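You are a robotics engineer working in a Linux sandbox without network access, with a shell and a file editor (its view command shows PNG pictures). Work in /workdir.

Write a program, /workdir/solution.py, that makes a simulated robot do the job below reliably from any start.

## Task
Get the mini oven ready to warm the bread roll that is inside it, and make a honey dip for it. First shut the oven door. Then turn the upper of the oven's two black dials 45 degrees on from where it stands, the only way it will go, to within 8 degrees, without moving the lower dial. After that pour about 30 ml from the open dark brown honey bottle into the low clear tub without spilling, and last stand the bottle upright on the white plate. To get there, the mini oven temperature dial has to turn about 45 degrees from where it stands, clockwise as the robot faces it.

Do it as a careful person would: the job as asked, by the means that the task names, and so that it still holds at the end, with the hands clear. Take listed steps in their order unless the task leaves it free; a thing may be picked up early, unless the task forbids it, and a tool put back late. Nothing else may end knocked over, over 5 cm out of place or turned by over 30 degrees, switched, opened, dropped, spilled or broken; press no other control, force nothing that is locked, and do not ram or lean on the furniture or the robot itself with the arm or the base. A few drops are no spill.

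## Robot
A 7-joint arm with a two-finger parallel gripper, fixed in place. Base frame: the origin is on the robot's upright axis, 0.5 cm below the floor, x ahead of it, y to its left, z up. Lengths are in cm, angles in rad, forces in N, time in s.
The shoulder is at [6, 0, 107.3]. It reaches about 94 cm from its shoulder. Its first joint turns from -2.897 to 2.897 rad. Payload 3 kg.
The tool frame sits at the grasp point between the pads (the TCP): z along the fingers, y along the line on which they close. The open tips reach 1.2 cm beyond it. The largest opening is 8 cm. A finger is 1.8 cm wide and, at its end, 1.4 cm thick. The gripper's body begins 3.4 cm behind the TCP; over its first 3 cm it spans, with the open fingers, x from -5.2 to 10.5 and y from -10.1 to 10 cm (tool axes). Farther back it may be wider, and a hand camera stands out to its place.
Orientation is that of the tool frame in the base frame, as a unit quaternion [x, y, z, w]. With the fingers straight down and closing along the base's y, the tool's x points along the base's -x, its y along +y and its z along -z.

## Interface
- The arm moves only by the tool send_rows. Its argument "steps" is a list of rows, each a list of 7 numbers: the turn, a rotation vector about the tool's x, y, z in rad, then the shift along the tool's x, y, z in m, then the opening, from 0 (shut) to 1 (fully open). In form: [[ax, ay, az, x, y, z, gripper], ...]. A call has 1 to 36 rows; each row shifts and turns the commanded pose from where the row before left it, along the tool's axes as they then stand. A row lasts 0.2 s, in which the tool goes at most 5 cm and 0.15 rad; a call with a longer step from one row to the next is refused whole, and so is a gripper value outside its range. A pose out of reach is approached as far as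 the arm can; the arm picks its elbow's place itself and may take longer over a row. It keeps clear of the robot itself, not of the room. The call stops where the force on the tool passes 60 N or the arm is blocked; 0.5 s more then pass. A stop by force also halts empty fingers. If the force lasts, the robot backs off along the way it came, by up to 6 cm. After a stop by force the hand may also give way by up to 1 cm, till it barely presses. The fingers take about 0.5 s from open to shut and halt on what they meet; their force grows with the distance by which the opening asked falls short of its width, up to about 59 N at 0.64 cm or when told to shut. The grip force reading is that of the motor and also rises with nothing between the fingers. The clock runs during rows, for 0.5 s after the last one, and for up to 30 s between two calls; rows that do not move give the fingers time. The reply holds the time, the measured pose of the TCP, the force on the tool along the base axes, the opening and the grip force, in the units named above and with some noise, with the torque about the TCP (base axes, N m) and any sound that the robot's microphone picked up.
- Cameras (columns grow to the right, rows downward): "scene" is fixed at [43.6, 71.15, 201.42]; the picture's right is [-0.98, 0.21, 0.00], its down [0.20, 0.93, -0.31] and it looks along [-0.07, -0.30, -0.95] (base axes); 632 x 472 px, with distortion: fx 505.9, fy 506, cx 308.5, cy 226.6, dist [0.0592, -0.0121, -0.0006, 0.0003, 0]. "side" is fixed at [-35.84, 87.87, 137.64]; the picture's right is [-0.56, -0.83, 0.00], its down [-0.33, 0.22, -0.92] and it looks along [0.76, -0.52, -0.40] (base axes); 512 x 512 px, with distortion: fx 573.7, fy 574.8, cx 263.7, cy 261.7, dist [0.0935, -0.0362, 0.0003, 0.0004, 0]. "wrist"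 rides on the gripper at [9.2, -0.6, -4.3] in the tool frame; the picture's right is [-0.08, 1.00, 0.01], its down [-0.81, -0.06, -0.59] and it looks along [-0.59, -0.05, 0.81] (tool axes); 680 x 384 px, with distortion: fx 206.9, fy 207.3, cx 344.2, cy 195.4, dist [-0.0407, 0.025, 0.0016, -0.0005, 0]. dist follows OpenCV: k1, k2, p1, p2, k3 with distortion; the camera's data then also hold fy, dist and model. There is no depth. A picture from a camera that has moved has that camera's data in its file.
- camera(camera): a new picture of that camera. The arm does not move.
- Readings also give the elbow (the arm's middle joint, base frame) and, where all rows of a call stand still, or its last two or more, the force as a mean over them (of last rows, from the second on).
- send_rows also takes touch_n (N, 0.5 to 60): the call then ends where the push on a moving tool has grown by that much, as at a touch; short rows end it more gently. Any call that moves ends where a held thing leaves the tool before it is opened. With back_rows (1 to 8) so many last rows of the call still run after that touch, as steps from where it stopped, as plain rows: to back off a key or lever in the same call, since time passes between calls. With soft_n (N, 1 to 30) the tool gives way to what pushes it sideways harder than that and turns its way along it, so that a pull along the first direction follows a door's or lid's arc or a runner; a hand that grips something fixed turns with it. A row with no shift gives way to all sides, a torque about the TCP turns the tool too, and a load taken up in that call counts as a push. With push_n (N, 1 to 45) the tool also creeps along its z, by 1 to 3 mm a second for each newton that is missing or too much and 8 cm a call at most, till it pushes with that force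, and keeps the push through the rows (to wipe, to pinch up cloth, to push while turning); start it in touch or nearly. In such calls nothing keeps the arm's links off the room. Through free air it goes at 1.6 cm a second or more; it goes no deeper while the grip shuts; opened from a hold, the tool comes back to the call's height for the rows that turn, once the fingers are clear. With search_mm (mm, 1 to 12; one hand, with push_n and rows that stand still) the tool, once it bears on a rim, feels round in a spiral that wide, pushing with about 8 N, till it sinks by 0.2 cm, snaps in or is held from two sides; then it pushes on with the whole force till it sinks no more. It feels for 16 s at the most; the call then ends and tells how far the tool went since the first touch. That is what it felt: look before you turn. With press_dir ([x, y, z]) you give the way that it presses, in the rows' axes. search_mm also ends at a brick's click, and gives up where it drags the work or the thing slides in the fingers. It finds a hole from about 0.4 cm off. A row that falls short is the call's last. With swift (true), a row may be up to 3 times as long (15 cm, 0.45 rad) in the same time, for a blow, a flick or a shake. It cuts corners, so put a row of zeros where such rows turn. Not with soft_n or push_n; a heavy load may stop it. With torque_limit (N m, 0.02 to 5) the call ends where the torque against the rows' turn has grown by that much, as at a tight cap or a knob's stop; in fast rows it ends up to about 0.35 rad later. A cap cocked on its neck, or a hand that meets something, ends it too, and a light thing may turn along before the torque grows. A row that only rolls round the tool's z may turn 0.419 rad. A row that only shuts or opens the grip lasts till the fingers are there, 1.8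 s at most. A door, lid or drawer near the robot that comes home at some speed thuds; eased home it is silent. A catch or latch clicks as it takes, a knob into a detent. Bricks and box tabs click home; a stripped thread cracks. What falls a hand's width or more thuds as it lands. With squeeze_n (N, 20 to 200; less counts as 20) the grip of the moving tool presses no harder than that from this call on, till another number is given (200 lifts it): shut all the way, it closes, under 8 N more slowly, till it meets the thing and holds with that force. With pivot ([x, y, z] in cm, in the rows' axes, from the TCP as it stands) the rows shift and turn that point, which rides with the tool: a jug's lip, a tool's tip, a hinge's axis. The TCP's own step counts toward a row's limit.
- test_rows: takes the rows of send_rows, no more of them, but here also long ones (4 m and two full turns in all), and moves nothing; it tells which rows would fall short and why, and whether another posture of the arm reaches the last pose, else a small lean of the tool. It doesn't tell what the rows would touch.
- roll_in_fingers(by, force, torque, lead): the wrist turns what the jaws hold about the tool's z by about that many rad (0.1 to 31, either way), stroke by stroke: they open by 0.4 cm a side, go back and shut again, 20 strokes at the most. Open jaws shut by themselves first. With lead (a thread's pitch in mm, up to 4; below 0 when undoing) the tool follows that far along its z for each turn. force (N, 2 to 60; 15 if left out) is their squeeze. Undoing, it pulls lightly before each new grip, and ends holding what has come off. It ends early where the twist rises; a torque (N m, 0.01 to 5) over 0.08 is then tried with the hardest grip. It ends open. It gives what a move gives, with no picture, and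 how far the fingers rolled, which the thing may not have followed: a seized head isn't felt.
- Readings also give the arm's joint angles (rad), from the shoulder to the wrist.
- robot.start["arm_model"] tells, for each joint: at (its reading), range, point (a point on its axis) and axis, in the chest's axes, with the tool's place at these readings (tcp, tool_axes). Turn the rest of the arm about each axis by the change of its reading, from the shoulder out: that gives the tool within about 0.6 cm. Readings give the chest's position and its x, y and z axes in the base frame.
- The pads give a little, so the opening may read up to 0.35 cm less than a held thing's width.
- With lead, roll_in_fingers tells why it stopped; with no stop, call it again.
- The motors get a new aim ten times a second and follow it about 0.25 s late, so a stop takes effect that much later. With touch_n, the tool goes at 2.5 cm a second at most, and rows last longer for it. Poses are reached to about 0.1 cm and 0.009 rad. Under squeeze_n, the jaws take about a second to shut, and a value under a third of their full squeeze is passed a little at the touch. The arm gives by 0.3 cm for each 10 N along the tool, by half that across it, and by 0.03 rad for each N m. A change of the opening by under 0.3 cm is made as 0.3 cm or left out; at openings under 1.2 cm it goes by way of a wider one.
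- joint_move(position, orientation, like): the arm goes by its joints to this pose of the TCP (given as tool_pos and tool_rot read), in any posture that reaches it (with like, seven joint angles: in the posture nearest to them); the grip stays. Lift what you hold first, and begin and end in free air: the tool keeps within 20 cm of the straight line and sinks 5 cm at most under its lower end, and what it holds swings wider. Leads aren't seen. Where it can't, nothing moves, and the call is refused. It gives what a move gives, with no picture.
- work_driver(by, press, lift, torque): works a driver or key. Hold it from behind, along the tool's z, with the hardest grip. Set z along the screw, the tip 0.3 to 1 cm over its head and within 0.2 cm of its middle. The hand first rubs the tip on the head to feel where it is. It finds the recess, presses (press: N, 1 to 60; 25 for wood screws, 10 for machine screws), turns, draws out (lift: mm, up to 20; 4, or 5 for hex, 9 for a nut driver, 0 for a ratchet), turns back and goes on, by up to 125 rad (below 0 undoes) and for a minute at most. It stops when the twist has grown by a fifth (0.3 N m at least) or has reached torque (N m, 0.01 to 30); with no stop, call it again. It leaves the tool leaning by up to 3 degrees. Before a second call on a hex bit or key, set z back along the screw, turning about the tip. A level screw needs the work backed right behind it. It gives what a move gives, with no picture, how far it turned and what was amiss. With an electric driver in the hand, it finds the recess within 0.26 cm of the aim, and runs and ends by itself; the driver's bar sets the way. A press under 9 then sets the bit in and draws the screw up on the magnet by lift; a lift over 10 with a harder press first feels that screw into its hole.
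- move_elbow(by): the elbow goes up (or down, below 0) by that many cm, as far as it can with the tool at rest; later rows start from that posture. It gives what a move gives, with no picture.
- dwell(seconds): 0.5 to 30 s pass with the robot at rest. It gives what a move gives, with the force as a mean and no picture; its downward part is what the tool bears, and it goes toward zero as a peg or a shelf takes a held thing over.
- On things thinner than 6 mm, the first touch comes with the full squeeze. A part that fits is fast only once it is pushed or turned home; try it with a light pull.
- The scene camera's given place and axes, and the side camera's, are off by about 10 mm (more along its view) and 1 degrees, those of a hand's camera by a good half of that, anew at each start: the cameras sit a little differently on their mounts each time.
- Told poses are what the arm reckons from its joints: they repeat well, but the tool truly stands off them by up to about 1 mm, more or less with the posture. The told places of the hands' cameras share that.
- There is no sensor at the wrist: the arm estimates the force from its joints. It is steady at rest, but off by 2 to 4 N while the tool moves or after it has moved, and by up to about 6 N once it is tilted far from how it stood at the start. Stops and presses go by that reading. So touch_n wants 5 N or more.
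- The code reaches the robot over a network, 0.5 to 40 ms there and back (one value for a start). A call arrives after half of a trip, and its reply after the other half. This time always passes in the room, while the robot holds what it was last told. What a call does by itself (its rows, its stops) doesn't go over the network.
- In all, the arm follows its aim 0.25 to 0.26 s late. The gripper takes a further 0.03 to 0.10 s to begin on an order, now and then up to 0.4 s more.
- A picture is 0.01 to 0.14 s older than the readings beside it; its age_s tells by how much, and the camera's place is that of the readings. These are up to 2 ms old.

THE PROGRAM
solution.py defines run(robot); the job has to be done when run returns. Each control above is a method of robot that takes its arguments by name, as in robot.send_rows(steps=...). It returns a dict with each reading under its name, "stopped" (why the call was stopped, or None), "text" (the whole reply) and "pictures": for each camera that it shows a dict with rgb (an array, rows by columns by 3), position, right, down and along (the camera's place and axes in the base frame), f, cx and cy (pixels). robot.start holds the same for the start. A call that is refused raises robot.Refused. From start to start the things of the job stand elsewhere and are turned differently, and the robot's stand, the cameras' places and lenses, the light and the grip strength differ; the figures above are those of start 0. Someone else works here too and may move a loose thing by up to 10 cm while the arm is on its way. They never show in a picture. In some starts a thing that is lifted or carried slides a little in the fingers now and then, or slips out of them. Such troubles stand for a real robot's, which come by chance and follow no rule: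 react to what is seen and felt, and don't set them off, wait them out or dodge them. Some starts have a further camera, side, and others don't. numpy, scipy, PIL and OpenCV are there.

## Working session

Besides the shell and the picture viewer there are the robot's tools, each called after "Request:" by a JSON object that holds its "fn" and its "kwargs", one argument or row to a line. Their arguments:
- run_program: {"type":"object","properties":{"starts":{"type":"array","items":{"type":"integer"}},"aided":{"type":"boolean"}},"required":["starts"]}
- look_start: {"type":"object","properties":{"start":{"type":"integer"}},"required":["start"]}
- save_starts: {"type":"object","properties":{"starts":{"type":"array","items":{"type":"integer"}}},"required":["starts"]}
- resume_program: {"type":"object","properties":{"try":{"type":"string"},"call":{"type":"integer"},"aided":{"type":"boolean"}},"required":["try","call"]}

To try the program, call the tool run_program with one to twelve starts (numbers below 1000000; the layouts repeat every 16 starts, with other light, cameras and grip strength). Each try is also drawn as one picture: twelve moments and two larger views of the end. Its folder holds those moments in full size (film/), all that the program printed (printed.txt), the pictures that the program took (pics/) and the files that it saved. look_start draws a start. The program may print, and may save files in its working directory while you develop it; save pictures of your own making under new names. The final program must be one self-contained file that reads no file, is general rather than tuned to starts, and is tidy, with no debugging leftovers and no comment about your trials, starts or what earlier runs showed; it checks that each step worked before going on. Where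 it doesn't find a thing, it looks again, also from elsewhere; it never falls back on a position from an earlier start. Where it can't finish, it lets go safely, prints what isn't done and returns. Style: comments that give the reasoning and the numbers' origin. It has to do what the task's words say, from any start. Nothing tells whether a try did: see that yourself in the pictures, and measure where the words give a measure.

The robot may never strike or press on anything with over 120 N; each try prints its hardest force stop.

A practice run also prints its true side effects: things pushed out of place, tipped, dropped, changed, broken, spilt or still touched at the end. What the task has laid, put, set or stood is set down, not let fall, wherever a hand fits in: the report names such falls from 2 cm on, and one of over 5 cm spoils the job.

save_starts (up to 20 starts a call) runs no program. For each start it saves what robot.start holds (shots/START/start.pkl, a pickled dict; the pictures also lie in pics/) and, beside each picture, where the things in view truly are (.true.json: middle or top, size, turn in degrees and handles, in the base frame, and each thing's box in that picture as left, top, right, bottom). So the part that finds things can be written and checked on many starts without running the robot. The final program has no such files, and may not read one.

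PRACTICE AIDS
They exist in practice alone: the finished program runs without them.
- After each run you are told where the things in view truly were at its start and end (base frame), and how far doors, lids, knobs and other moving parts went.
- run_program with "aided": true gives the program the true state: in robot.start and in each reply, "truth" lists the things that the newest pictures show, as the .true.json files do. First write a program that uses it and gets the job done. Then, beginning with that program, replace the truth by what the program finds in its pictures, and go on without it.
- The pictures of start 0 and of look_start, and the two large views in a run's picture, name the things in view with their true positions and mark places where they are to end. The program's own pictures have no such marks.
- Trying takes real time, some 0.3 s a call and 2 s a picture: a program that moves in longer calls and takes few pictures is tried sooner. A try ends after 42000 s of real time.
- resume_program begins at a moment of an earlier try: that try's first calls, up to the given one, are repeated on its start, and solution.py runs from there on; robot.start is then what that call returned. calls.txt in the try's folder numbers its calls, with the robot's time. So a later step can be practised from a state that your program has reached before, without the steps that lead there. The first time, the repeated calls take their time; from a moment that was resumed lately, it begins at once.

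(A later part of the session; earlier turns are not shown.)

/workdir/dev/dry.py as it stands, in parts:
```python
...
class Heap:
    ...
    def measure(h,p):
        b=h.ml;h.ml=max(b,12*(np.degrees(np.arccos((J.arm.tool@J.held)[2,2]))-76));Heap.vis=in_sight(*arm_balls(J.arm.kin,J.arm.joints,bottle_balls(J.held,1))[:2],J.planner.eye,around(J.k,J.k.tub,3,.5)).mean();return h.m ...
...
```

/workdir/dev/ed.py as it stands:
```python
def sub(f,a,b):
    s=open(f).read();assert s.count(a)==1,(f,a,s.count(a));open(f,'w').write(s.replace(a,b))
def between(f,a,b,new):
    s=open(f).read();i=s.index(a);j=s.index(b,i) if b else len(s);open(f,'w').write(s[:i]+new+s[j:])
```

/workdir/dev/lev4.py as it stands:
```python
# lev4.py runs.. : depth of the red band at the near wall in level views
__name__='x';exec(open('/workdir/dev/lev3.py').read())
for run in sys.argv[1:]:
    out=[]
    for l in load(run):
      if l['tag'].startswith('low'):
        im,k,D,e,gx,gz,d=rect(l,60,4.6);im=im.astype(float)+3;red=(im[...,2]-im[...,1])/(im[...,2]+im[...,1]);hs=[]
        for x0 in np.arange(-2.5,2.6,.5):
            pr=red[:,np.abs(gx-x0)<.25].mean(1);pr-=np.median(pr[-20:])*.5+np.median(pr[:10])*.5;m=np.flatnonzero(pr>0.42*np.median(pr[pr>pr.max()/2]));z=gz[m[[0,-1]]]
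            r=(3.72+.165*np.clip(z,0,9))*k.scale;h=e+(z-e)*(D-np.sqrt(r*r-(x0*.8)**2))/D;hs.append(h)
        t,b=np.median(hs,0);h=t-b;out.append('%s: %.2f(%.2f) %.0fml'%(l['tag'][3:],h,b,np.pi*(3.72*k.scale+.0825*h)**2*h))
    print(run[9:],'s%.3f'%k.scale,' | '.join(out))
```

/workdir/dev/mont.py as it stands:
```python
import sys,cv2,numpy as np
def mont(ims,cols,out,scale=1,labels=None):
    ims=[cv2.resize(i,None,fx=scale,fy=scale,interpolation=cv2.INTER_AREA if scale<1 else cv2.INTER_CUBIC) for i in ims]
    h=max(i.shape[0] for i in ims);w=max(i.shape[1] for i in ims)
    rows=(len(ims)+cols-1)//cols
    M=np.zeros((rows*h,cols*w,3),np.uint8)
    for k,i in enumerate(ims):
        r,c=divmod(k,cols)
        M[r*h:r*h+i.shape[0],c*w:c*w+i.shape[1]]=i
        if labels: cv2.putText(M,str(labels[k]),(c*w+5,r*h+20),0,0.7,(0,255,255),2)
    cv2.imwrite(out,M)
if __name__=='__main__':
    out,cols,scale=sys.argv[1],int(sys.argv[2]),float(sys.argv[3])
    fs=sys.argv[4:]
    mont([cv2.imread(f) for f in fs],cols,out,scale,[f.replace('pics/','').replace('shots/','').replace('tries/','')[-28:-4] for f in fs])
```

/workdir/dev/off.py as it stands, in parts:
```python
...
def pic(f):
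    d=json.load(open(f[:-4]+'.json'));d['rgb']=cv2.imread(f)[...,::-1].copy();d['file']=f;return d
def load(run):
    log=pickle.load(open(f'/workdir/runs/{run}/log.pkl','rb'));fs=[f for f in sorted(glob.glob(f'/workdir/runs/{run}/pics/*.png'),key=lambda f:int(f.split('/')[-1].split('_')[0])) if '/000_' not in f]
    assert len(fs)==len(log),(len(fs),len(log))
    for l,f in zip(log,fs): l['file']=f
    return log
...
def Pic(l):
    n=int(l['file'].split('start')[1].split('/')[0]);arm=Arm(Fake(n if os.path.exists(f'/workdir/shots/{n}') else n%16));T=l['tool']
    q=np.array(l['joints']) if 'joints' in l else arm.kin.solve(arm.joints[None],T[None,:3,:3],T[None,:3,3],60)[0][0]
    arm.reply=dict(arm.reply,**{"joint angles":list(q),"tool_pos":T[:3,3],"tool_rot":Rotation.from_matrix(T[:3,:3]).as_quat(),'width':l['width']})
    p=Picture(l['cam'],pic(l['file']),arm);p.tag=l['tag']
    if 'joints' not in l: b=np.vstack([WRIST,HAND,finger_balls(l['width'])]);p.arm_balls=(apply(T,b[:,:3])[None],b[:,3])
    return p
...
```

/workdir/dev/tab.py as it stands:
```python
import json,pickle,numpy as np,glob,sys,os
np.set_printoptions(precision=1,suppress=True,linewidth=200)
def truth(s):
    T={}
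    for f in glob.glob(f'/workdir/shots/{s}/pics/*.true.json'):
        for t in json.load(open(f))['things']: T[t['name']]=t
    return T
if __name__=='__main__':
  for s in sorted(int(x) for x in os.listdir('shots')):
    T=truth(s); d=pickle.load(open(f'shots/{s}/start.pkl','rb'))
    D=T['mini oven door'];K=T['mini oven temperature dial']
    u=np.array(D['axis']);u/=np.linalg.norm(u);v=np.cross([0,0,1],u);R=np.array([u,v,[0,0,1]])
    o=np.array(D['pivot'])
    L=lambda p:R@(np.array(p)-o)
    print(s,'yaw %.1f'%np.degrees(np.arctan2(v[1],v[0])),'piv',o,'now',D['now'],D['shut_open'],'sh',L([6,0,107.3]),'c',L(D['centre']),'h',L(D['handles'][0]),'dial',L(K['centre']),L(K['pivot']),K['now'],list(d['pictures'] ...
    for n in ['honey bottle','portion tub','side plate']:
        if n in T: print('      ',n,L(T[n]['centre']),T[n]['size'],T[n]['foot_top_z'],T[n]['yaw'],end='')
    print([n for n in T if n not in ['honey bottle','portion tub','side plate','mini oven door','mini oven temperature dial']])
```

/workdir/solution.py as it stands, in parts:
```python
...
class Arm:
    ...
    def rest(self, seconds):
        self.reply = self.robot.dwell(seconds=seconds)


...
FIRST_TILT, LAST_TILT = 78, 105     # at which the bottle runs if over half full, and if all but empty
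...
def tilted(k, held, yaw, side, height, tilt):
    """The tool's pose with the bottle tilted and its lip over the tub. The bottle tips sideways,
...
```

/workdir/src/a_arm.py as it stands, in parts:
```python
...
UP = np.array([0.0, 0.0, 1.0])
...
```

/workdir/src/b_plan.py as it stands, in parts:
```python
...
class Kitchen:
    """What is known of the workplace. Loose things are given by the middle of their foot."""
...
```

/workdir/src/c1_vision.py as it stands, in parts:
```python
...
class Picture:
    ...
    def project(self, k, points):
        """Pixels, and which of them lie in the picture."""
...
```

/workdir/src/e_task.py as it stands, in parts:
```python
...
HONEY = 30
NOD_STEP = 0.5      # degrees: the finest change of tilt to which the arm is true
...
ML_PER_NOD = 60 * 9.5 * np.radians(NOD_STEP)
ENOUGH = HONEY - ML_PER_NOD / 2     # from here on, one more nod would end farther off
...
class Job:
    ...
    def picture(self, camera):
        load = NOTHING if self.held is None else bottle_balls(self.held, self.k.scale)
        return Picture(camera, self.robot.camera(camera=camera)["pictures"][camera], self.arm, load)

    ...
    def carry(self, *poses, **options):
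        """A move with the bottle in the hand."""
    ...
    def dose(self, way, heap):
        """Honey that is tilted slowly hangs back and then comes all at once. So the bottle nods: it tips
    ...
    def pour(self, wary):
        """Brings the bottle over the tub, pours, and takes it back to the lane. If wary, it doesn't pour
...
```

Request:
{"fn": "run_program", "kwargs": {
  "starts": [435,437,438,440,444,446,432,442],
  "aided": true
}}

```text
start 435: the program ran to its end; ended at 244 s after 149 calls; force stops 0; side effects: none; picture: runs/032_start435/film.png
truly, at the start (base frame, cm): mini oven door middle [57.8, 34.2, 86.6], turned to 88.0 degrees (shut 0.0, open 88.0); mini oven temperature dial middle [69.6, 12.8, 103.3], turned to 0.0 degrees (shut 0.0, open 270.0); honey bottle middle [64.8, 4.7, 92.9], turned -140.0 degrees; portion tub middle [62.2, -11.1, 91.0], turned -86.0 degrees; side plate middle [72.3, -33.1, 89.0], turned 81.0 degrees; mini oven timer dial middle [69.6, 12.8, 93.4], turned to -0.0 degrees (shut 0.0, open 270.0)
truly, at the end (base frame, cm): mini oven door middle [69.9, 34.9, 98.4], turned to -0.0 degrees (shut 0.0, open 88.0); mini oven temperature dial middle [69.6, 12.8, 103.3], turned to 0.0 degrees (shut 0.0, open 270.0); honey bottle middle [59.9, 30.6, 92.9], turned -127.0 degrees; portion tub middle [62.2, -11.1, 91.0], turned -86.0 degrees; side plate middle [72.3, -33.1, 89.0], turned 81.0 degrees; toaster browning dial middle [73.8, -15.3, 91.6], turned to 100.0 degrees (shut 0.0, open 250.0); toaster cancel button middle [73.8, -9.1, 91.6], slid to -0.0 (shut 0.0, open 0.2); toaster lever middle [85.1, -11.6, 100.2], slid to -0.0 (shut 0.0, open 7.4); toaster middle [88.4,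 -11.4, 97.2], turned -87.0 degrees; mini oven timer dial middle [69.6, 12.8, 93.4], turned to -0.0 degrees (shut 0.0, open 270.0); chocolate thins box middle [94.7, -27.4, 98.5], turned 169.0 degrees
truly, parts that move: mini oven door turns from 0 (shut) to 88 (open) degrees: 88 at the start, -0 to 88 on the way, -0 at the end; mini oven temperature dial turns from 0 (shut) to 270 (open) degrees: 0 at the start, 0 to 0 on the way, 0 at the end; mini oven timer dial turns from 0 (shut) to 270 (open) degrees: -0 at the start, -0 to -0 on the way, -0 at the end; toaster browning dial turns from 0 (shut) to 250 (open) degrees: 100 at the start, 100 to 100 on the way, 100 at the end; toaster lever slides from 0 (shut) to 74 (open) mm: -0 at the start, -0 to -0 on the way, -0 at the end; toaster cancel button slides from 0 (shut) to 2 (open) mm: -0 at the start, -0 to -0 on the way, -0 at the end; left base unit door turns from 0 (shut) to 108 (open) degrees: 0 at the start, 0 to 0 on the way, 0 at the end
enough 37.5
ml 37.6 79.0:0.9 80.1:2.8 80.6:7.5 81.3:11.2 81.7:16.7 82.0:32.8 82.6:33.9 82.9:33.9 83.7:34.4
Done, with about 38 ml of honey in the tub.

start 437: the program ran to its end; ended at 268 s after 161 calls; force stops 0; side effects: none; picture: runs/032_start437/film.png
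truly, at the start (base frame, cm): mini oven door middle [13.7, 65.5, 85.5], turned to 88.0 degrees (shut 0.0, open 88.0); mini oven temperature dial middle [36.0, 56.9, 101.7], turned to 0.0 degrees (shut 0.0, open 270.0); honey bottle middle [28.5, 49.8, 91.6], turned -27.0 degrees; portion tub middle [47.4, 30.8, 88.7], turned 164.0 degrees; side plate middle [68.4, 22.6, 86.8], turned 134.0 degrees; mini oven timer dial middle [36.0, 56.9, 92.1], turned to -0.0 degrees (shut 0.0, open 270.0); toaster cancel button middle [53.4, 43.7, 89.3], slid to -0.0 (shut 0.0, open 0.2); toaster lever middle [63.0, 48.4, 97.6], slid to -0.0 (shut 0.0, open 7.1); toaster browning dial middle [57.3, 39.0, 89.3], turned to 100.0 degrees (shut 0.0, open 250.0)
truly, at the end (base frame, cm): mini oven door middle [22.3, 73.6, 96.9], turned to -0.0 degrees (shut 0.0, open 88.0); mini oven temperature dial middle [36.0, 56.9, 101.7], turned to 0.0 degrees (shut 0.0, open 270.0); honey bottle middle [17.0, 62.9, 91.6], turned -35.0 degrees; portion tub middle [47.4, 30.8, 88.7], turned 164.0 degrees; side plate middle [68.4, 22.6, 86.8], turned 134.0 degrees; toaster browning dial middle [57.3, 39.0, 89.3], turned to 100.0 degrees (shut 0.0, open 250.0); toaster cancel button middle [53.4, 43.7, 89.3], slid to -0.0 (shut 0.0, open 0.2); toaster lever middle [63.0, 48.4, 97.6], slid to -0.0 (shut 0.0, open 7.1); toaster middle [65.2, 50.5, 94.7], turned -47.0 degrees; mini oven timer dial middle [36.0, 56.9, 92.1], turned to -0.0 degrees (shut 0.0, open 270.0); slice of bread middle [83.6, 6.3, 87.0]
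truly, parts that move: mini oven door turns from 0 (shut) to 88 (open) degrees: 88 at the start, -0 to 88 on the way, -0 at the end; mini oven temperature dial turns from 0 (shut) to 270 (open) degrees: 0 at the start, 0 to 0 on the way, 0 at the end; mini oven timer dial turns from 0 (shut) to 270 (open) degrees: -0 at the start, -0 to -0 on the way, -0 at the end; toaster cancel button slides from 0 (shut) to 2 (open) mm: -0 at the start, -0 to -0 on the way, -0 at the end; toaster lever slides from 0 (shut) to 71 (open) mm: -0 at the start, -0 to -0 on the way, -0 at the end; toaster browning dial turns from 0 (shut) to 250 (open) degrees: 100 at the start, 100 to 100 on the way, 100 at the end; left base unit door turns from 0 (shut) to 108 (open) degrees: 0 at the start, 0 to 0 on the way, 0 at the end
SLIP 80.4 stopped in row 6: the held thing left the tool; the commanded pose is now the measured one 0.0 [  6.26 -11.53   0.2 ]
enough 37.5
ml 39.2 75.8:0.4 77.0:2.1 77.9:4.6 78.8:9.7 79.2:14.6 79.1:22.7 79.6:28.2 80.6:32.1 81.3:33.7 81.3:33.8
Done, with about 39 ml of honey in the tub.

start 438: the program ran to its end; ended at 247 s after 157 calls; force stops 0; side effects: none; picture: runs/032_start438/film.png
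truly, at the start (base frame, cm): mini oven door middle [7.6, 71.2, 82.5], turned to 88.0 degrees (shut 0.0, open 88.0); mini oven temperature dial middle [30.8, 65.6, 98.7], turned to 0.0 degrees (shut 0.0, open 270.0); honey bottle middle [28.0, 61.0, 88.5], turned -88.0 degrees; portion tub middle [46.4, 43.4, 86.7], turned 57.0 degrees; side plate middle [70.0, 42.1, 84.7], turned -150.0 degrees
truly, at the end (base frame, cm): mini oven door middle [15.1, 80.3, 93.9], turned to -0.0 degrees (shut 0.0, open 88.0); mini oven temperature dial middle [30.8, 65.6, 98.7], turned to 0.0 degrees (shut 0.0, open 270.0); honey bottle middle [11.9, 70.6, 88.5], turned -73.0 degrees; portion tub middle [46.4, 43.4, 86.7], turned 57.0 degrees; side plate middle [70.0, 42.1, 84.7], turned -150.0 degrees; toaster browning dial middle [55.2, 50.3, 87.3], turned to 100.0 degrees (shut 0.0, open 250.0); toaster cancel button middle [50.9, 54.3, 87.3], slid to -0.0 (shut 0.0, open 0.2); toaster lever middle [60.0, 60.8, 95.4], slid to -0.0 (shut 0.0, open 7.0); toaster middle [62.0, 63.2, 92.5], turned -39.0 degrees; mini oven timer dial middle [30.8, 65.6, 89.0], turned to -0.0 degrees (shut 0.0, open 270.0)
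truly, parts that move: mini oven door turns from 0 (shut) to 88 (open) degrees: 88 at the start, -0 to 88 on the way, -0 at the end; mini oven temperature dial turns from 0 (shut) to 270 (open) degrees: 0 at the start, 0 to 0 on the way, 0 at the end; mini oven timer dial turns from 0 (shut) to 270 (open) degrees: -0 at the start, -0 to -0 on the way, -0 at the end; toaster browning dial turns from 0 (shut) to 250 (open) degrees: 100 at the start, 100 to 100 on the way, 100 at the end; toaster lever slides from 0 (shut) to 70 (open) mm: -0 at the start, -0 to -0 on the way, -0 at the end; toaster cancel button slides from 0 (shut) to 2 (open) mm: -0 at the start, -0 to -0 on the way, -0 at the end; left base unit door turns from 0 (shut) to 108 (open) degrees: 0 at the start, 0 to 0 on the way, 0 at the end; kitchen timer dial turns from 0 (shut) to 355 (open) degrees: 0 at the start, 0 to 0 on the way, 0 at the end
enough 37.5
ml 39.0 80.1:1.1 81.5:2.6 82.0:7.4 82.6:13.1 83.3:12.5 83.7:19.1 84.1:19.1 84.7:29.0 85.0:29.2 85.8:29.1
Done, with about 39 ml of honey in the tub.

start 440: the program ran to its end; ended at 239 s after 150 calls; force stops 0; side effects: none; picture: runs/032_start440/film.png
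truly, at the start (base frame, cm): mini oven door middle [10.7, 66.2, 84.3], turned to 88.0 degrees (shut 0.0, open 88.0); mini oven temperature dial middle [33.9, 60.7, 100.5], turned to -0.0 degrees (shut 0.0, open 270.0); honey bottle middle [35.9, 51.2, 90.3], turned 42.0 degrees; portion tub middle [52.5, 40.5, 88.5], turned -16.0 degrees; side plate middle [70.2, 32.2, 86.5], turned 154.0 degrees; toaster browning dial middle [56.8, 45.3, 89.2], turned to 100.0 degrees (shut 0.0, open 250.0); toaster cancel button middle [52.6, 49.3, 89.2], slid to -0.0 (shut 0.0, open 0.2)
truly, at the end (base frame, cm): mini oven door middle [18.1, 75.3, 95.7], turned to -0.0 degrees (shut 0.0, open 88.0); mini oven temperature dial middle [33.9, 60.7, 100.5], turned to -0.0 degrees (shut 0.0, open 270.0); honey bottle middle [14.7, 65.2, 90.3], turned 51.0 degrees; portion tub middle [52.5, 40.5, 88.5], turned -16.0 degrees; side plate middle [70.2, 32.2, 86.5], turned 154.0 degrees; toaster browning dial middle [56.8, 45.3, 89.2], turned to 100.0 degrees (shut 0.0, open 250.0); toaster cancel button middle [52.6, 49.3, 89.2], slid to -0.0 (shut 0.0, open 0.2); toaster lever middle [61.7, 55.9, 97.8], slid to -0.0 (shut 0.0, open 7.4); toaster middle [63.8, 58.4, 94.7], turned -39.0 degrees; slice of bread middle [88.0, 17.0, 86.8]; side plate middle [87.9, 16.9, 86.5], turned 141.0 degrees; macadamia pouch middle [83.8, 53.9, 97.3], turned -132.0 degrees; kitchen timer dial middle [90.2, 41.1, 90.6], turned to 0.0 degrees (shut 0.0, open 355.0); kitchen timer middle [90.2, 41.1, 87.4], turned 15.0 degrees; mini oven timer dial middle [33.9, 60.7, 90.8], turned to -0.0 degrees (shut 0.0, open 270.0)
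truly, parts that move: mini oven door turns from 0 (shut) to 88 (open) degrees: 88 at the start, -0 to 88 on the way, -0 at the end; mini oven temperature dial turns from 0 (shut) to 270 (open) degrees: -0 at the start, -0 to -0 on the way, -0 at the end; toaster browning dial turns from 0 (shut) to 250 (open) degrees: 100 at the start, 100 to 100 on the way, 100 at the end; toaster cancel button slides from 0 (shut) to 2 (open) mm: -0 at the start, -0 to -0 on the way, -0 at the end; mini oven timer dial turns from 0 (shut) to 270 (open) degrees: -0 at the start, -0 to -0 on the way, -0 at the end; toaster lever slides from 0 (shut) to 74 (open) mm: -0 at the start, -0 to -0 on the way, -0 at the end; kitchen timer dial turns from 0 (shut) to 355 (open) degrees: 0 at the start, 0 to 0 on the way, 0 at the end; left base unit door turns from 0 (shut) to 108 (open) degrees: 0 at the start, 0 to 0 on the way, 0 at the end
enough 37.5
ml 40.1 77.1:1.2 78.4:3.4 78.9:7.6 79.5:12.6 79.9:14.4 80.7:32.9 81.2:32.4 81.6:32.5 82.1:32.7 82.4:32.6
Done, with about 40 ml of honey in the tub.

start 444: the program ran to its end; ended at 236 s after 147 calls; force stops 0; side effects: none; picture: runs/032_start444/film.png
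truly, at the start (base frame, cm): mini oven door middle [12.9, 63.3, 86.9], turned to 88.0 degrees (shut 0.0, open 88.0); mini oven temperature dial middle [35.5, 53.9, 103.6], turned to 0.0 degrees (shut 0.0, open 270.0); honey bottle middle [41.1, 47.9, 93.2], turned 111.0 degrees; portion tub middle [49.5, 28.8, 89.5], turned -105.0 degrees; side plate middle [65.8, 17.9, 87.4], turned -145.0 degrees
truly, at the end (base frame, cm): mini oven door middle [22.0, 71.4, 98.7], turned to -0.0 degrees (shut 0.0, open 88.0); mini oven temperature dial middle [35.5, 53.9, 103.6], turned to 0.0 degrees (shut 0.0, open 270.0); honey bottle middle [16.9, 61.7, 93.2], turned 91.0 degrees; portion tub middle [49.5, 28.8, 89.5], turned -105.0 degrees; side plate middle [65.8, 17.9, 87.4], turned -145.0 degrees; toaster browning dial middle [56.0, 34.5, 90.1], turned to 100.0 degrees (shut 0.0, open 250.0); toaster cancel button middle [52.3, 39.1, 90.1], slid to -0.0 (shut 0.0, open 0.2); toaster lever middle [62.8, 44.5, 98.5], slid to -0.0 (shut 0.0, open 7.3); toaster middle [65.3, 46.7, 95.5], turned -48.0 degrees; mini oven timer dial middle [35.5, 53.9, 93.7], turned to -0.0 degrees (shut 0.0, open 270.0); kitchen timer dial middle [84.8, 27.1, 91.5], turned to 0.0 degrees (shut 0.0, open 355.0); jug cap middle [84.4, 38.3, 106.2], turned 60.0 degrees; kitchen timer middle [84.8, 27.1, 88.3], turned -84.0 degrees; maple syrup jug middle [84.6, 38.7, 96.7], turned 60.0 degrees; slice of bread middle [82.9, 0.9, 87.7]; side plate middle [82.9, 0.8, 87.4], turned 132.0 degrees
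truly, parts that move: mini oven door turns from 0 (shut) to 88 (open) degrees: 88 at the start, -0 to 88 on the way, -0 at the end; mini oven temperature dial turns from 0 (shut) to 270 (open) degrees: 0 at the start, 0 to 0 on the way, 0 at the end; mini oven timer dial turns from 0 (shut) to 270 (open) degrees: -0 at the start, -0 to -0 on the way, -0 at the end; toaster cancel button slides from 0 (shut) to 2 (open) mm: -0 at the start, -0 to -0 on the way, -0 at the end; toaster browning dial turns from 0 (shut) to 250 (open) degrees: 100 at the start, 100 to 100 on the way, 100 at the end; toaster lever slides from 0 (shut) to 73 (open) mm: -0 at the start, -0 to -0 on the way, -0 at the end; kitchen timer dial turns from 0 (shut) to 355 (open) degrees: 0 at the start, 0 to 0 on the way, 0 at the end; left base unit door turns from 0 (shut) to 108 (open) degrees: 0 at the start, 0 to 0 on the way, 0 at the end
enough 37.5
ml 40.3 77.3:0.6 78.4:2.3 79.2:4.9 79.7:9.4 80.3:13.9 80.7:21.0 81.5:29.9 81.5:34.2 82.2:35.5 82.7:35.5
Done, with about 40 ml of honey in the tub.

start 446: the program ran to its end; ended at 245 s after 148 calls; force stops 0; side effects: none; picture: runs/032_start446/film.png
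truly, at the start (base frame, cm): mini oven door middle [16.0, 67.7, 84.9], turned to 88.0 degrees (shut 0.0, open 88.0); mini oven temperature dial middle [38.9, 60.8, 101.2], turned to -0.0 degrees (shut 0.0, open 270.0); honey bottle middle [42.6, 53.5, 91.0], turned 55.0 degrees; portion tub middle [52.2, 39.4, 89.1], turned 33.0 degrees; side plate middle [67.7, 24.6, 87.1], turned 60.0 degrees
truly, at the end (base frame, cm): mini oven door middle [24.0, 76.4, 96.4], turned to -0.0 degrees (shut 0.0, open 88.0); mini oven temperature dial middle [38.9, 60.8, 101.2], turned to -0.0 degrees (shut 0.0, open 270.0); honey bottle middle [19.9, 66.6, 91.0], turned 44.0 degrees; portion tub middle [52.2, 39.4, 89.1], turned 33.0 degrees; side plate middle [67.7, 24.6, 87.1], turned 60.0 degrees; toaster browning dial middle [61.4, 44.2, 90.1], turned to 100.0 degrees (shut 0.0, open 250.0); toaster cancel button middle [57.2, 48.7, 90.1], slid to -0.0 (shut 0.0, open 0.2); toaster lever middle [66.5, 54.3, 99.3], slid to -0.0 (shut 0.0, open 7.9); toaster middle [68.6, 56.6, 96.1], turned -43.0 degrees; mini oven timer dial middle [38.9, 60.8, 91.5], turned to -0.0 degrees (shut 0.0, open 270.0); jar lid middle [93.8, 36.8, 100.6], turned 3.0 degrees; hazelnut spread jar middle [93.8, 36.8, 93.8], turned 3.0 degrees; slice of bread middle [90.3, 13.7, 87.4]
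truly, parts that move: mini oven door turns from 0 (shut) to 88 (open) degrees: 88 at the start, -0 to 88 on the way, -0 at the end; mini oven temperature dial turns from 0 (shut) to 270 (open) degrees: -0 at the start, -0 to -0 on the way, -0 at the end; mini oven timer dial turns from 0 (shut) to 270 (open) degrees: -0 at the start, -0 to -0 on the way, -0 at the end; toaster browning dial turns from 0 (shut) to 250 (open) degrees: 100 at the start, 100 to 100 on the way, 100 at the end; toaster lever slides from 0 (shut) to 79 (open) mm: -0 at the start, -0 to -0 on the way, -0 at the end; toaster cancel button slides from 0 (shut) to 2 (open) mm: -0 at the start, -0 to -0 on the way, -0 at the end; left base unit door turns from 0 (shut) to 108 (open) degrees: 0 at the start, 0 to 0 on the way, 0 at the end; kitchen timer dial turns from 0 (shut) to 355 (open) degrees: 0 at the start, 0 to 0 on the way, 0 at the end
enough 37.5
ml 40.2 75.9:0.7 77.0:2.3 77.8:5.5 78.0:10.5 78.7:16.5 78.8:20.9 79.8:26.3 80.1:31.6 81.0:32.4 81.4:32.6
Done, with about 40 ml of honey in the tub.

start 432: the program ran to its end; ended at 232 s after 141 calls; force stops 0; side effects: none; picture: runs/032_start432/film.png
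truly, at the start (base frame, cm): mini oven door middle [15.4, 68.9, 88.3], turned to 88.0 degrees (shut 0.0, open 88.0); mini oven temperature dial middle [39.2, 60.8, 105.3], turned to 0.0 degrees (shut 0.0, open 270.0); honey bottle middle [38.0, 50.1, 94.7], turned 160.0 degrees; portion tub middle [48.6, 38.8, 92.7], turned -37.0 degrees; side plate middle [76.9, 29.1, 90.7], turned 52.0 degrees
truly, at the end (base frame, cm): mini oven door middle [24.1, 77.7, 100.3], turned to -0.0 degrees (shut 0.0, open 88.0); mini oven temperature dial middle [39.2, 60.8, 105.3], turned to 0.0 degrees (shut 0.0, open 270.0); honey bottle middle [19.7, 67.7, 94.7], turned 175.0 degrees; portion tub middle [48.6, 38.8, 92.7], turned -37.0 degrees; side plate middle [76.9, 29.1, 90.7], turned 52.0 degrees; toaster browning dial middle [61.6, 42.6, 93.6], turned to 100.0 degrees (shut 0.0, open 250.0); toaster cancel button middle [57.7, 47.1, 93.6], slid to -0.0 (shut 0.0, open 0.2); toaster lever middle [67.7, 53.1, 102.6], slid to -0.0 (shut 0.0, open 7.8); mini oven timer dial middle [39.2, 60.8, 95.2], turned to -0.0 degrees (shut 0.0, open 270.0); toaster middle [70.1, 55.4, 99.4], turned -45.0 degrees
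truly, parts that move: mini oven door turns from 0 (shut) to 88 (open) degrees: 88 at the start, -0 to 88 on the way, -0 at the end; mini oven temperature dial turns from 0 (shut) to 270 (open) degrees: 0 at the start, 0 to 0 on the way, 0 at the end; mini oven timer dial turns from 0 (shut) to 270 (open) degrees: -0 at the start, -0 to -0 on the way, -0 at the end; toaster browning dial turns from 0 (shut) to 250 (open) degrees: 100 at the start, 100 to 100 on the way, 100 at the end; toaster lever slides from 0 (shut) to 78 (open) mm: -0 at the start, -0 to -0 on the way, -0 at the end; toaster cancel button slides from 0 (shut) to 2 (open) mm: -0 at the start, -0 to -0 on the way, -0 at the end; left base unit door turns from 0 (shut) to 108 (open) degrees: 0 at the start, 0 to 0 on the way, 0 at the end
enough 27.5
ml 30.7 78.6:1.4 79.8:1.8 80.6:5.4 81.2:13.2 81.5:33.2 82.0:33.5 82.4:33.9
Done, with about 31 ml of honey in the tub.

start 442: the program ran to its end; ended at 230 s after 144 calls; force stops 0; side effects: none; picture: runs/032_start442/film.png
truly, at the start (base frame, cm): mini oven door middle [18.5, 64.6, 87.1], turned to 88.0 degrees (shut 0.0, open 88.0); mini oven temperature dial middle [40.4, 54.6, 103.5], turned to 0.0 degrees (shut 0.0, open 270.0); honey bottle middle [35.1, 50.8, 93.3], turned 62.0 degrees; portion tub middle [47.1, 34.2, 89.2], turned -30.0 degrees; side plate middle [68.1, 13.4, 87.2], turned 46.0 degrees
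truly, at the end (base frame, cm): mini oven door middle [27.6, 72.2, 98.7], turned to -0.0 degrees (shut 0.0, open 88.0); mini oven temperature dial middle [40.4, 54.6, 103.5], turned to 0.0 degrees (shut 0.0, open 270.0); honey bottle middle [22.2, 63.2, 93.3], turned 69.0 degrees; portion tub middle [47.1, 34.2, 89.2], turned -30.0 degrees; side plate middle [68.1, 13.4, 87.2], turned 46.0 degrees; toaster browning dial middle [60.9, 35.6, 89.8], turned to 100.0 degrees (shut 0.0, open 250.0); toaster cancel button middle [57.3, 40.4, 89.8], slid to -0.0 (shut 0.0, open 0.2); toaster lever middle [67.1, 44.6, 98.1], slid to -0.0 (shut 0.0, open 7.2); mini oven timer dial middle [40.4, 54.6, 93.8], turned to -0.0 degrees (shut 0.0, open 270.0); toaster middle [69.4, 46.5, 95.2], turned -50.0 degrees
truly, parts that move: mini oven door turns from 0 (shut) to 88 (open) degrees: 88 at the start, -0 to 88 on the way, -0 at the end; mini oven temperature dial turns from 0 (shut) to 270 (open) degrees: 0 at the start, 0 to 0 on the way, 0 at the end; mini oven timer dial turns from 0 (shut) to 270 (open) degrees: -0 at the start, -0 to -0 on the way, -0 at the end; toaster cancel button slides from 0 (shut) to 2 (open) mm: -0 at the start, -0 to -0 on the way, -0 at the end; toaster browning dial turns from 0 (shut) to 250 (open) degrees: 100 at the start, 100 to 100 on the way, 100 at the end; toaster lever slides from 0 (shut) to 72 (open) mm: -0 at the start, -0 to -0 on the way, -0 at the end; left base unit door turns from 0 (shut) to 108 (open) degrees: 0 at the start, 0 to 0 on the way, 0 at the end; kitchen timer dial turns from 0 (shut) to 355 (open) degrees: 0 at the start, 0 to 0 on the way, 0 at the end
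enough 27.5
ml 28.1 78.3:1.7 79.9:3.6 80.3:3.5 81.1:11.3 81.7:11.4 82.0:11.3 82.6:27.3 83.1:28.5
Done, with about 28 ml of honey in the tub.
```

```bash
cd /workdir && cat src/*.py > solution.py; python3 dev/lev3.py low $(ls runs | grep ^032_) && python3 dev/lev4.py $(ls runs | grep ^032_)
```

```text
432 s1.027 0: 0.54(0.19) 25ml | 0: 0.58(0.14) 27ml | 0: 0.61(0.21) 29ml
435 s1.007 0: 0.97(0.14) 44ml | 0: 0.74(0.20) 34ml | 0: 0.83(0.15) 38ml
437 s0.981 0: 1.09(0.12) 48ml | 0: 1.01(0.14) 44ml | 0: 0.87(0.17) 38ml
438 s0.978 0: 0.94(0.12) 41ml | 0: 0.96(0.12) 42ml | 0: 0.78(0.24) 34ml
440 s0.980 0: 0.94(0.15) 41ml | 0: 0.93(0.18) 40ml | 0: 0.82(0.04) 36ml
442 s0.990 0: 0.79(0.14) 35ml | 0: 0.84(0.11) 37ml | 0: 0.69(0.15) 30ml
444 s1.004 0: 0.83(0.13) 38ml | 0: 1.04(0.11) 48ml | 0: 0.65(0.20) 29ml
446 s0.986 0: 0.95(0.20) 42ml | 0: 1.00(0.13) 44ml | 0: 0.94(0.18) 42ml
```

View /workdir/viz/b.png

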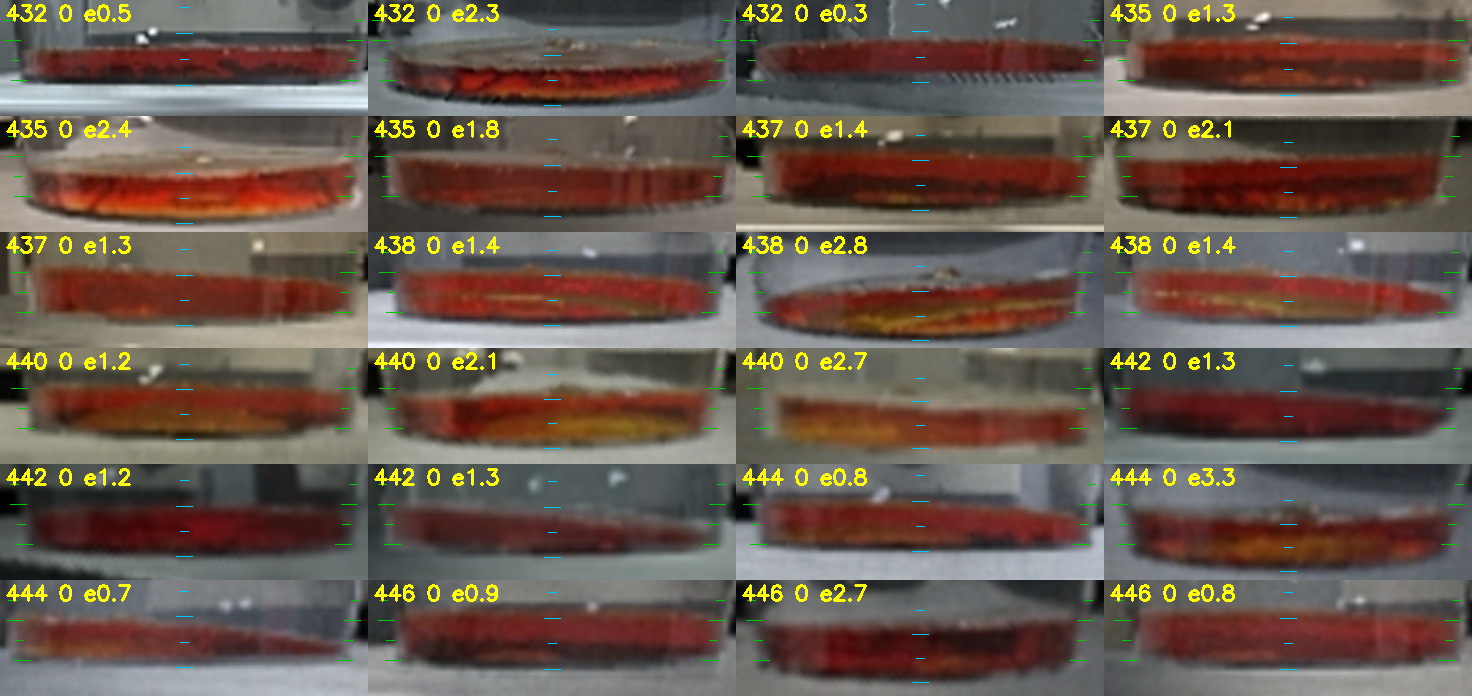

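```bash
cd /workdir; python3 - <<'E'
exec(open('/workdir/dev/off.py').read())
ims=[];names=[]
for run in ('032_start442','032_start438','032_start444'):
    L=[l for l in load(run) if l['tag'].startswith('dose') and l['tag'].split()[2]!='0.0'][1:8]
    for l in L:
        k=Kitchen(**l['k']);p=Pic(l);x,y=p.project(k,(k.tub+4*UP)[None])[0][0].round().astype(int)
        ims.append(cv2.resize(pic(l['file'])['rgb'][y-32:y+32,x-32:x+32,::-1],(208,208),interpolation=cv2.INTER_CUBIC));names.append(l['tag'][5:])
    print(run,[round(l['time'],1) for l in L],[l['force'][2] for l in L])
mont(ims,7,'viz/a.png',1,names)
E
```

```text
032_start442 [148.3, 152.2, 156.0, 159.9, 163.7, 167.6, 171.4] [-0.65, -2.08, -1.25, -1.46, -0.65, -0.27, -1.54]
032_start438 [153.5, 157.5, 161.3, 165.2, 169.0, 172.9, 176.8] [-10.52, -8.35, -9.85, -9.91, -9.55, -8.4, -8.6]
032_start444 [146.2, 150.2, 154.2, 158.1, 162.0, 165.9, 169.8] [-7.11, -8.27, -7.72, -9.23, -8.0, -7.2, -7.09]
```

View /workdir/viz/a.png

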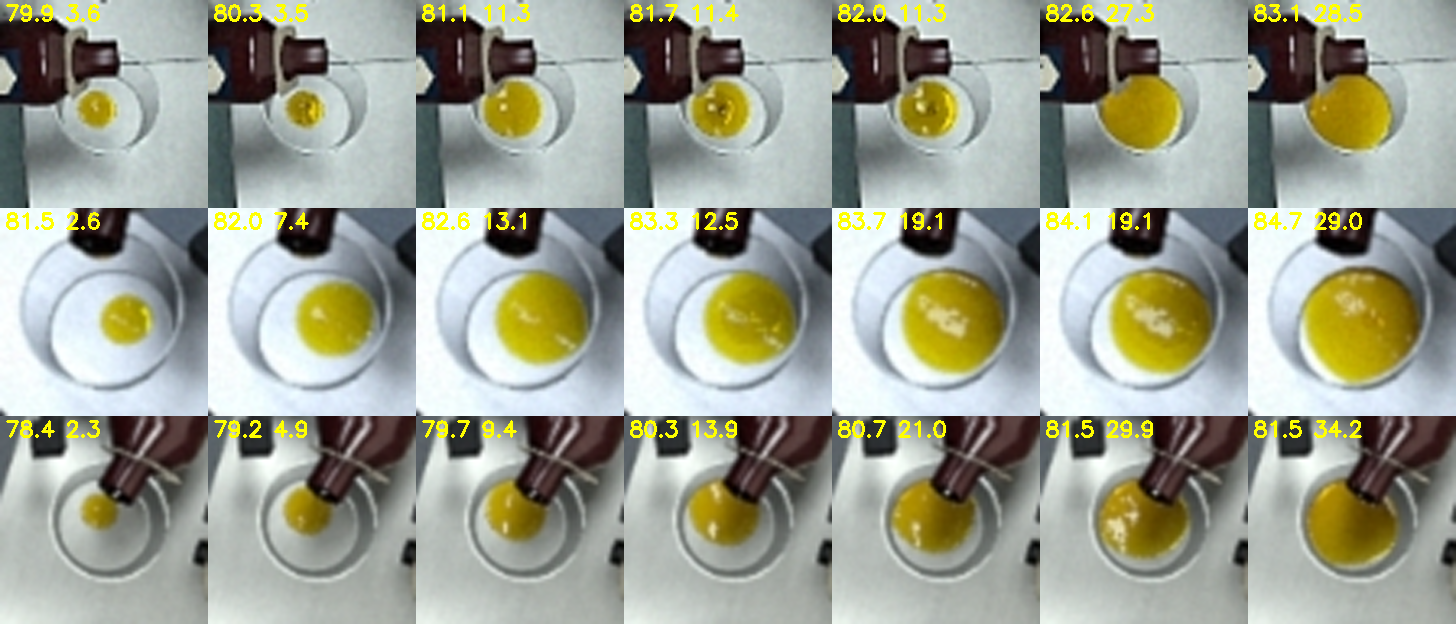

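```bash
cd /workdir && python3 - <<'E'
import sys;sys.path.insert(0,'dev')
from ed import *
between('src/e_task.py','    def dose(self','    def pour(self','''    def dose(self, way, heap):
        """Honey that is tilted slowly hangs back and then comes all at once. So the bottle nods: it tips
        briskly, stays for the half second that ends a call, and comes back, a little farther each time.
        The camera measures the heap until it nears the tub's wall, from 12 to 24 ml. Beyond that, and while
        fresh honey lies on top of the heap without spreading it, each nod counts with its usual yield."""
        tilt, self.poured = FIRST_TILT, 0.0
        while self.poured < ENOUGH and tilt < LAST_TILT:
            self.carry(tilted(self.k, self.held, *way.detail, tilt))
            self.carry(tilted(self.k, self.held, *way.detail, tilt - 10))
            self.arm.rest(1.5)      # till the thread has broken and fallen in
            before, seen = heap.ml, heap.measure(self.picture("scene"))
            lies_on_top = ML_PER_NOD / 2 < seen < 1.1 * before
            trust = 0 if lies_on_top else np.interp(seen, (12, 24), (1, 0))
            self.poured = trust * seen + (1 - trust) * (self.poured + ML_PER_NOD * self.k.scale ** 3)
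            tilt += NOD_STEP * np.interp(self.poured, (0, 1, ML_PER_NOD), (3, 2, 1))    # faster till it runs
        if heap.ml < HONEY / 3:     # too small a heap to bear out the count
            self.poured = heap.ml

''')
E
python3 - <<'E'
exec(open('/workdir/dev/off.py').read())
true={'030_start319':27,'030_start416':26,'030_start417':23,'030_start418':27,'030_start419':27,'030_start422':26,'030_start423':25,'030_start426':27,'030_start430':26,
'032_start432':28,'032_start435':39,'032_start437':42,'032_start438':38,'032_start440':40,'032_start442':29,'032_start444':36,'032_start446':42}
E=[]
for r in sorted(glob.glob('runs/03[012]_*')):
    L=pickle.load(open(r+'/log.pkl','rb'));r=r[5:];s=L[-1]['k']['scale']
    seq=[float(l['tag'].split()[2])*(.5/.52 if r[:3]=='030' else 1) for l in L if l['tag'].startswith('dose')]
    p=b=0;o=[]
    for seen in seq:
        t=0 if ML_PER_NOD/2<seen<1.1*b else np.interp(seen,(12,24),(1,0));p=t*seen+(1-t)*(p+ML_PER_NOD*s**3);b=seen
        if p>2:o.append('%.0f'%p)
    print(r,' '.join(o),'| true',true.get(r))
    if r in true:E.append(p-true[r])
print(np.mean(E),np.std(E))
E
cat src/*.py > solution.py; awk 'length>120' solution.py; python3 -m pyflakes solution.py 2>&1 | head; sed -n 1,40p solution.py; grep -n "Heap\|measure" dev/dry.py
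```

```text
030_start319 3 8 14 19 23 28 | true 27
030_start416 2 6 10 15 20 25 | true 26
030_start417 2 4 10 16 21 26 | true 23
030_start418 4 7 13 18 23 28 | true 27
030_start419 5 10 14 20 25 30 | true 27
030_start422 3 7 10 14 19 24 | true 26
030_start423 4 10 14 20 25 | true 25
030_start426 7 12 17 22 27 | true 27
030_start430 2 8 12 16 21 26 | true 26
031_start432 3 7 11 16 21 26 32 | true None
031_start433 4 8 13 19 24 29 | true None
031_start434 4 9 14 19 24 29 | true None
031_start435 4 11 16 20 26 31 36 41 | true None
031_start436 4 10 15 20 25 30 | true None
031_start437 5 11 16 20 25 30 35 39 | true None
031_start438 3 12 18 23 27 32 37 | true None
031_start440 4 11 15 19 24 29 33 38 | true None
031_start441 2 5 10 14 19 24 29 | true None
031_start442 3 8 13 18 23 28 | true None
031_start444 5 10 15 20 25 30 35 40 | true None
031_start446 3 6 12 16 21 26 31 36 40 | true None
032_start432 5 13 18 24 29 | true 28
032_start435 3 8 11 17 22 27 32 37 | true 39
032_start437 2 5 10 15 20 24 29 34 38 | true 42
032_start438 3 7 13 18 21 26 30 35 40 | true 38
032_start440 3 8 13 15 20 24 29 34 38 | true 40
032_start442 4 8 11 16 21 26 31 | true 29
032_start444 2 5 9 14 20 25 30 35 40 | true 36
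032_start446 2 6 10 16 21 26 30 35 40 | true 42
0.2132282439917562 1.9332002690641037
python3.13: No module named pyflakes
"""Shuts the mini oven, turns its upper dial 45 degrees clockwise, pours 30 ml of honey into
the tub, and stands the bottle on the white plate.

Things are found by fitting their outlines to the pictures of the hand's camera and the scene
camera. Each stage can be done in many ways, and a model of the arm and the kitchen picks the
one that leaves most room. Each step is checked in new pictures, and repeated if need be.

Lengths are in cm. Poses are 4 x 4 matrices in the base frame unless told otherwise.
"""
import itertools
from contextlib import suppress
from dataclasses import dataclass, field, replace

import cv2
import numpy as np
from scipy import ndimage
from scipy.optimize import minimize
from scipy.spatial.transform import Rotation

UP = np.array([0.0, 0.0, 1.0])


class Trouble(Exception):
    """A step can't be done, or its check says that it didn't work."""


class Slipped(Trouble):
    """The bottle has left the fingers."""


# ---------------------------------------------------------------- poses

def unit(v):
    v = np.asarray(v, float)
    return v / np.linalg.norm(v, axis=-1, keepdims=True)


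def level(v):
    """The horizontal part of a vector."""
    return np.asarray(v, float) * (1, 1, 0)
35:class Heap:
38:    def measure(h,p):
39:        b=h.ml;h.ml=max(b,12*(np.degrees(np.arccos((J.arm.tool@J.held)[2,2]))-76));Heap.vis=in_sight(*arm_balls(J.arm.kin,J.arm.joints,bottle_balls(J.held,1))[:2],J.planner.eye,around(J.k,J.k.tub,3,.5)).mean();return h.ml
68:    a=a.split(':');ACT=[a[1:]] if a[1:] else [];RB=Dry(int(a[0]));t=time.time();print(':'.join(a),end=' ');run(RB);print('vis %.2f'%Heap.vis,'%.0fs'%(time.time()-t),flush=True)
```

```bash
cd /workdir && timeout 500 python3 dev/dry.py 0 7 2>&1 | tail -5; cat src/*.py > solution.py; cp solution.py dev/final_033.py; grep -n "open(\|truth\|pickle\|print(" solution.py
```

```text
0 (-45, -1, 18) Done, with about 28 ml of honey in the tub.
vis 1.00 28s
7 (-30, 1, 18) Done, with about 29 ml of honey in the tub.
vis 0.85 25s
1554:            print(f"Stopped: {trouble}. Not done: {', '.join(name for name, _ in steps[done:])}.")
1556:    print(f"Done, with about {job.poured:.0f} ml of honey in the tub.")
```

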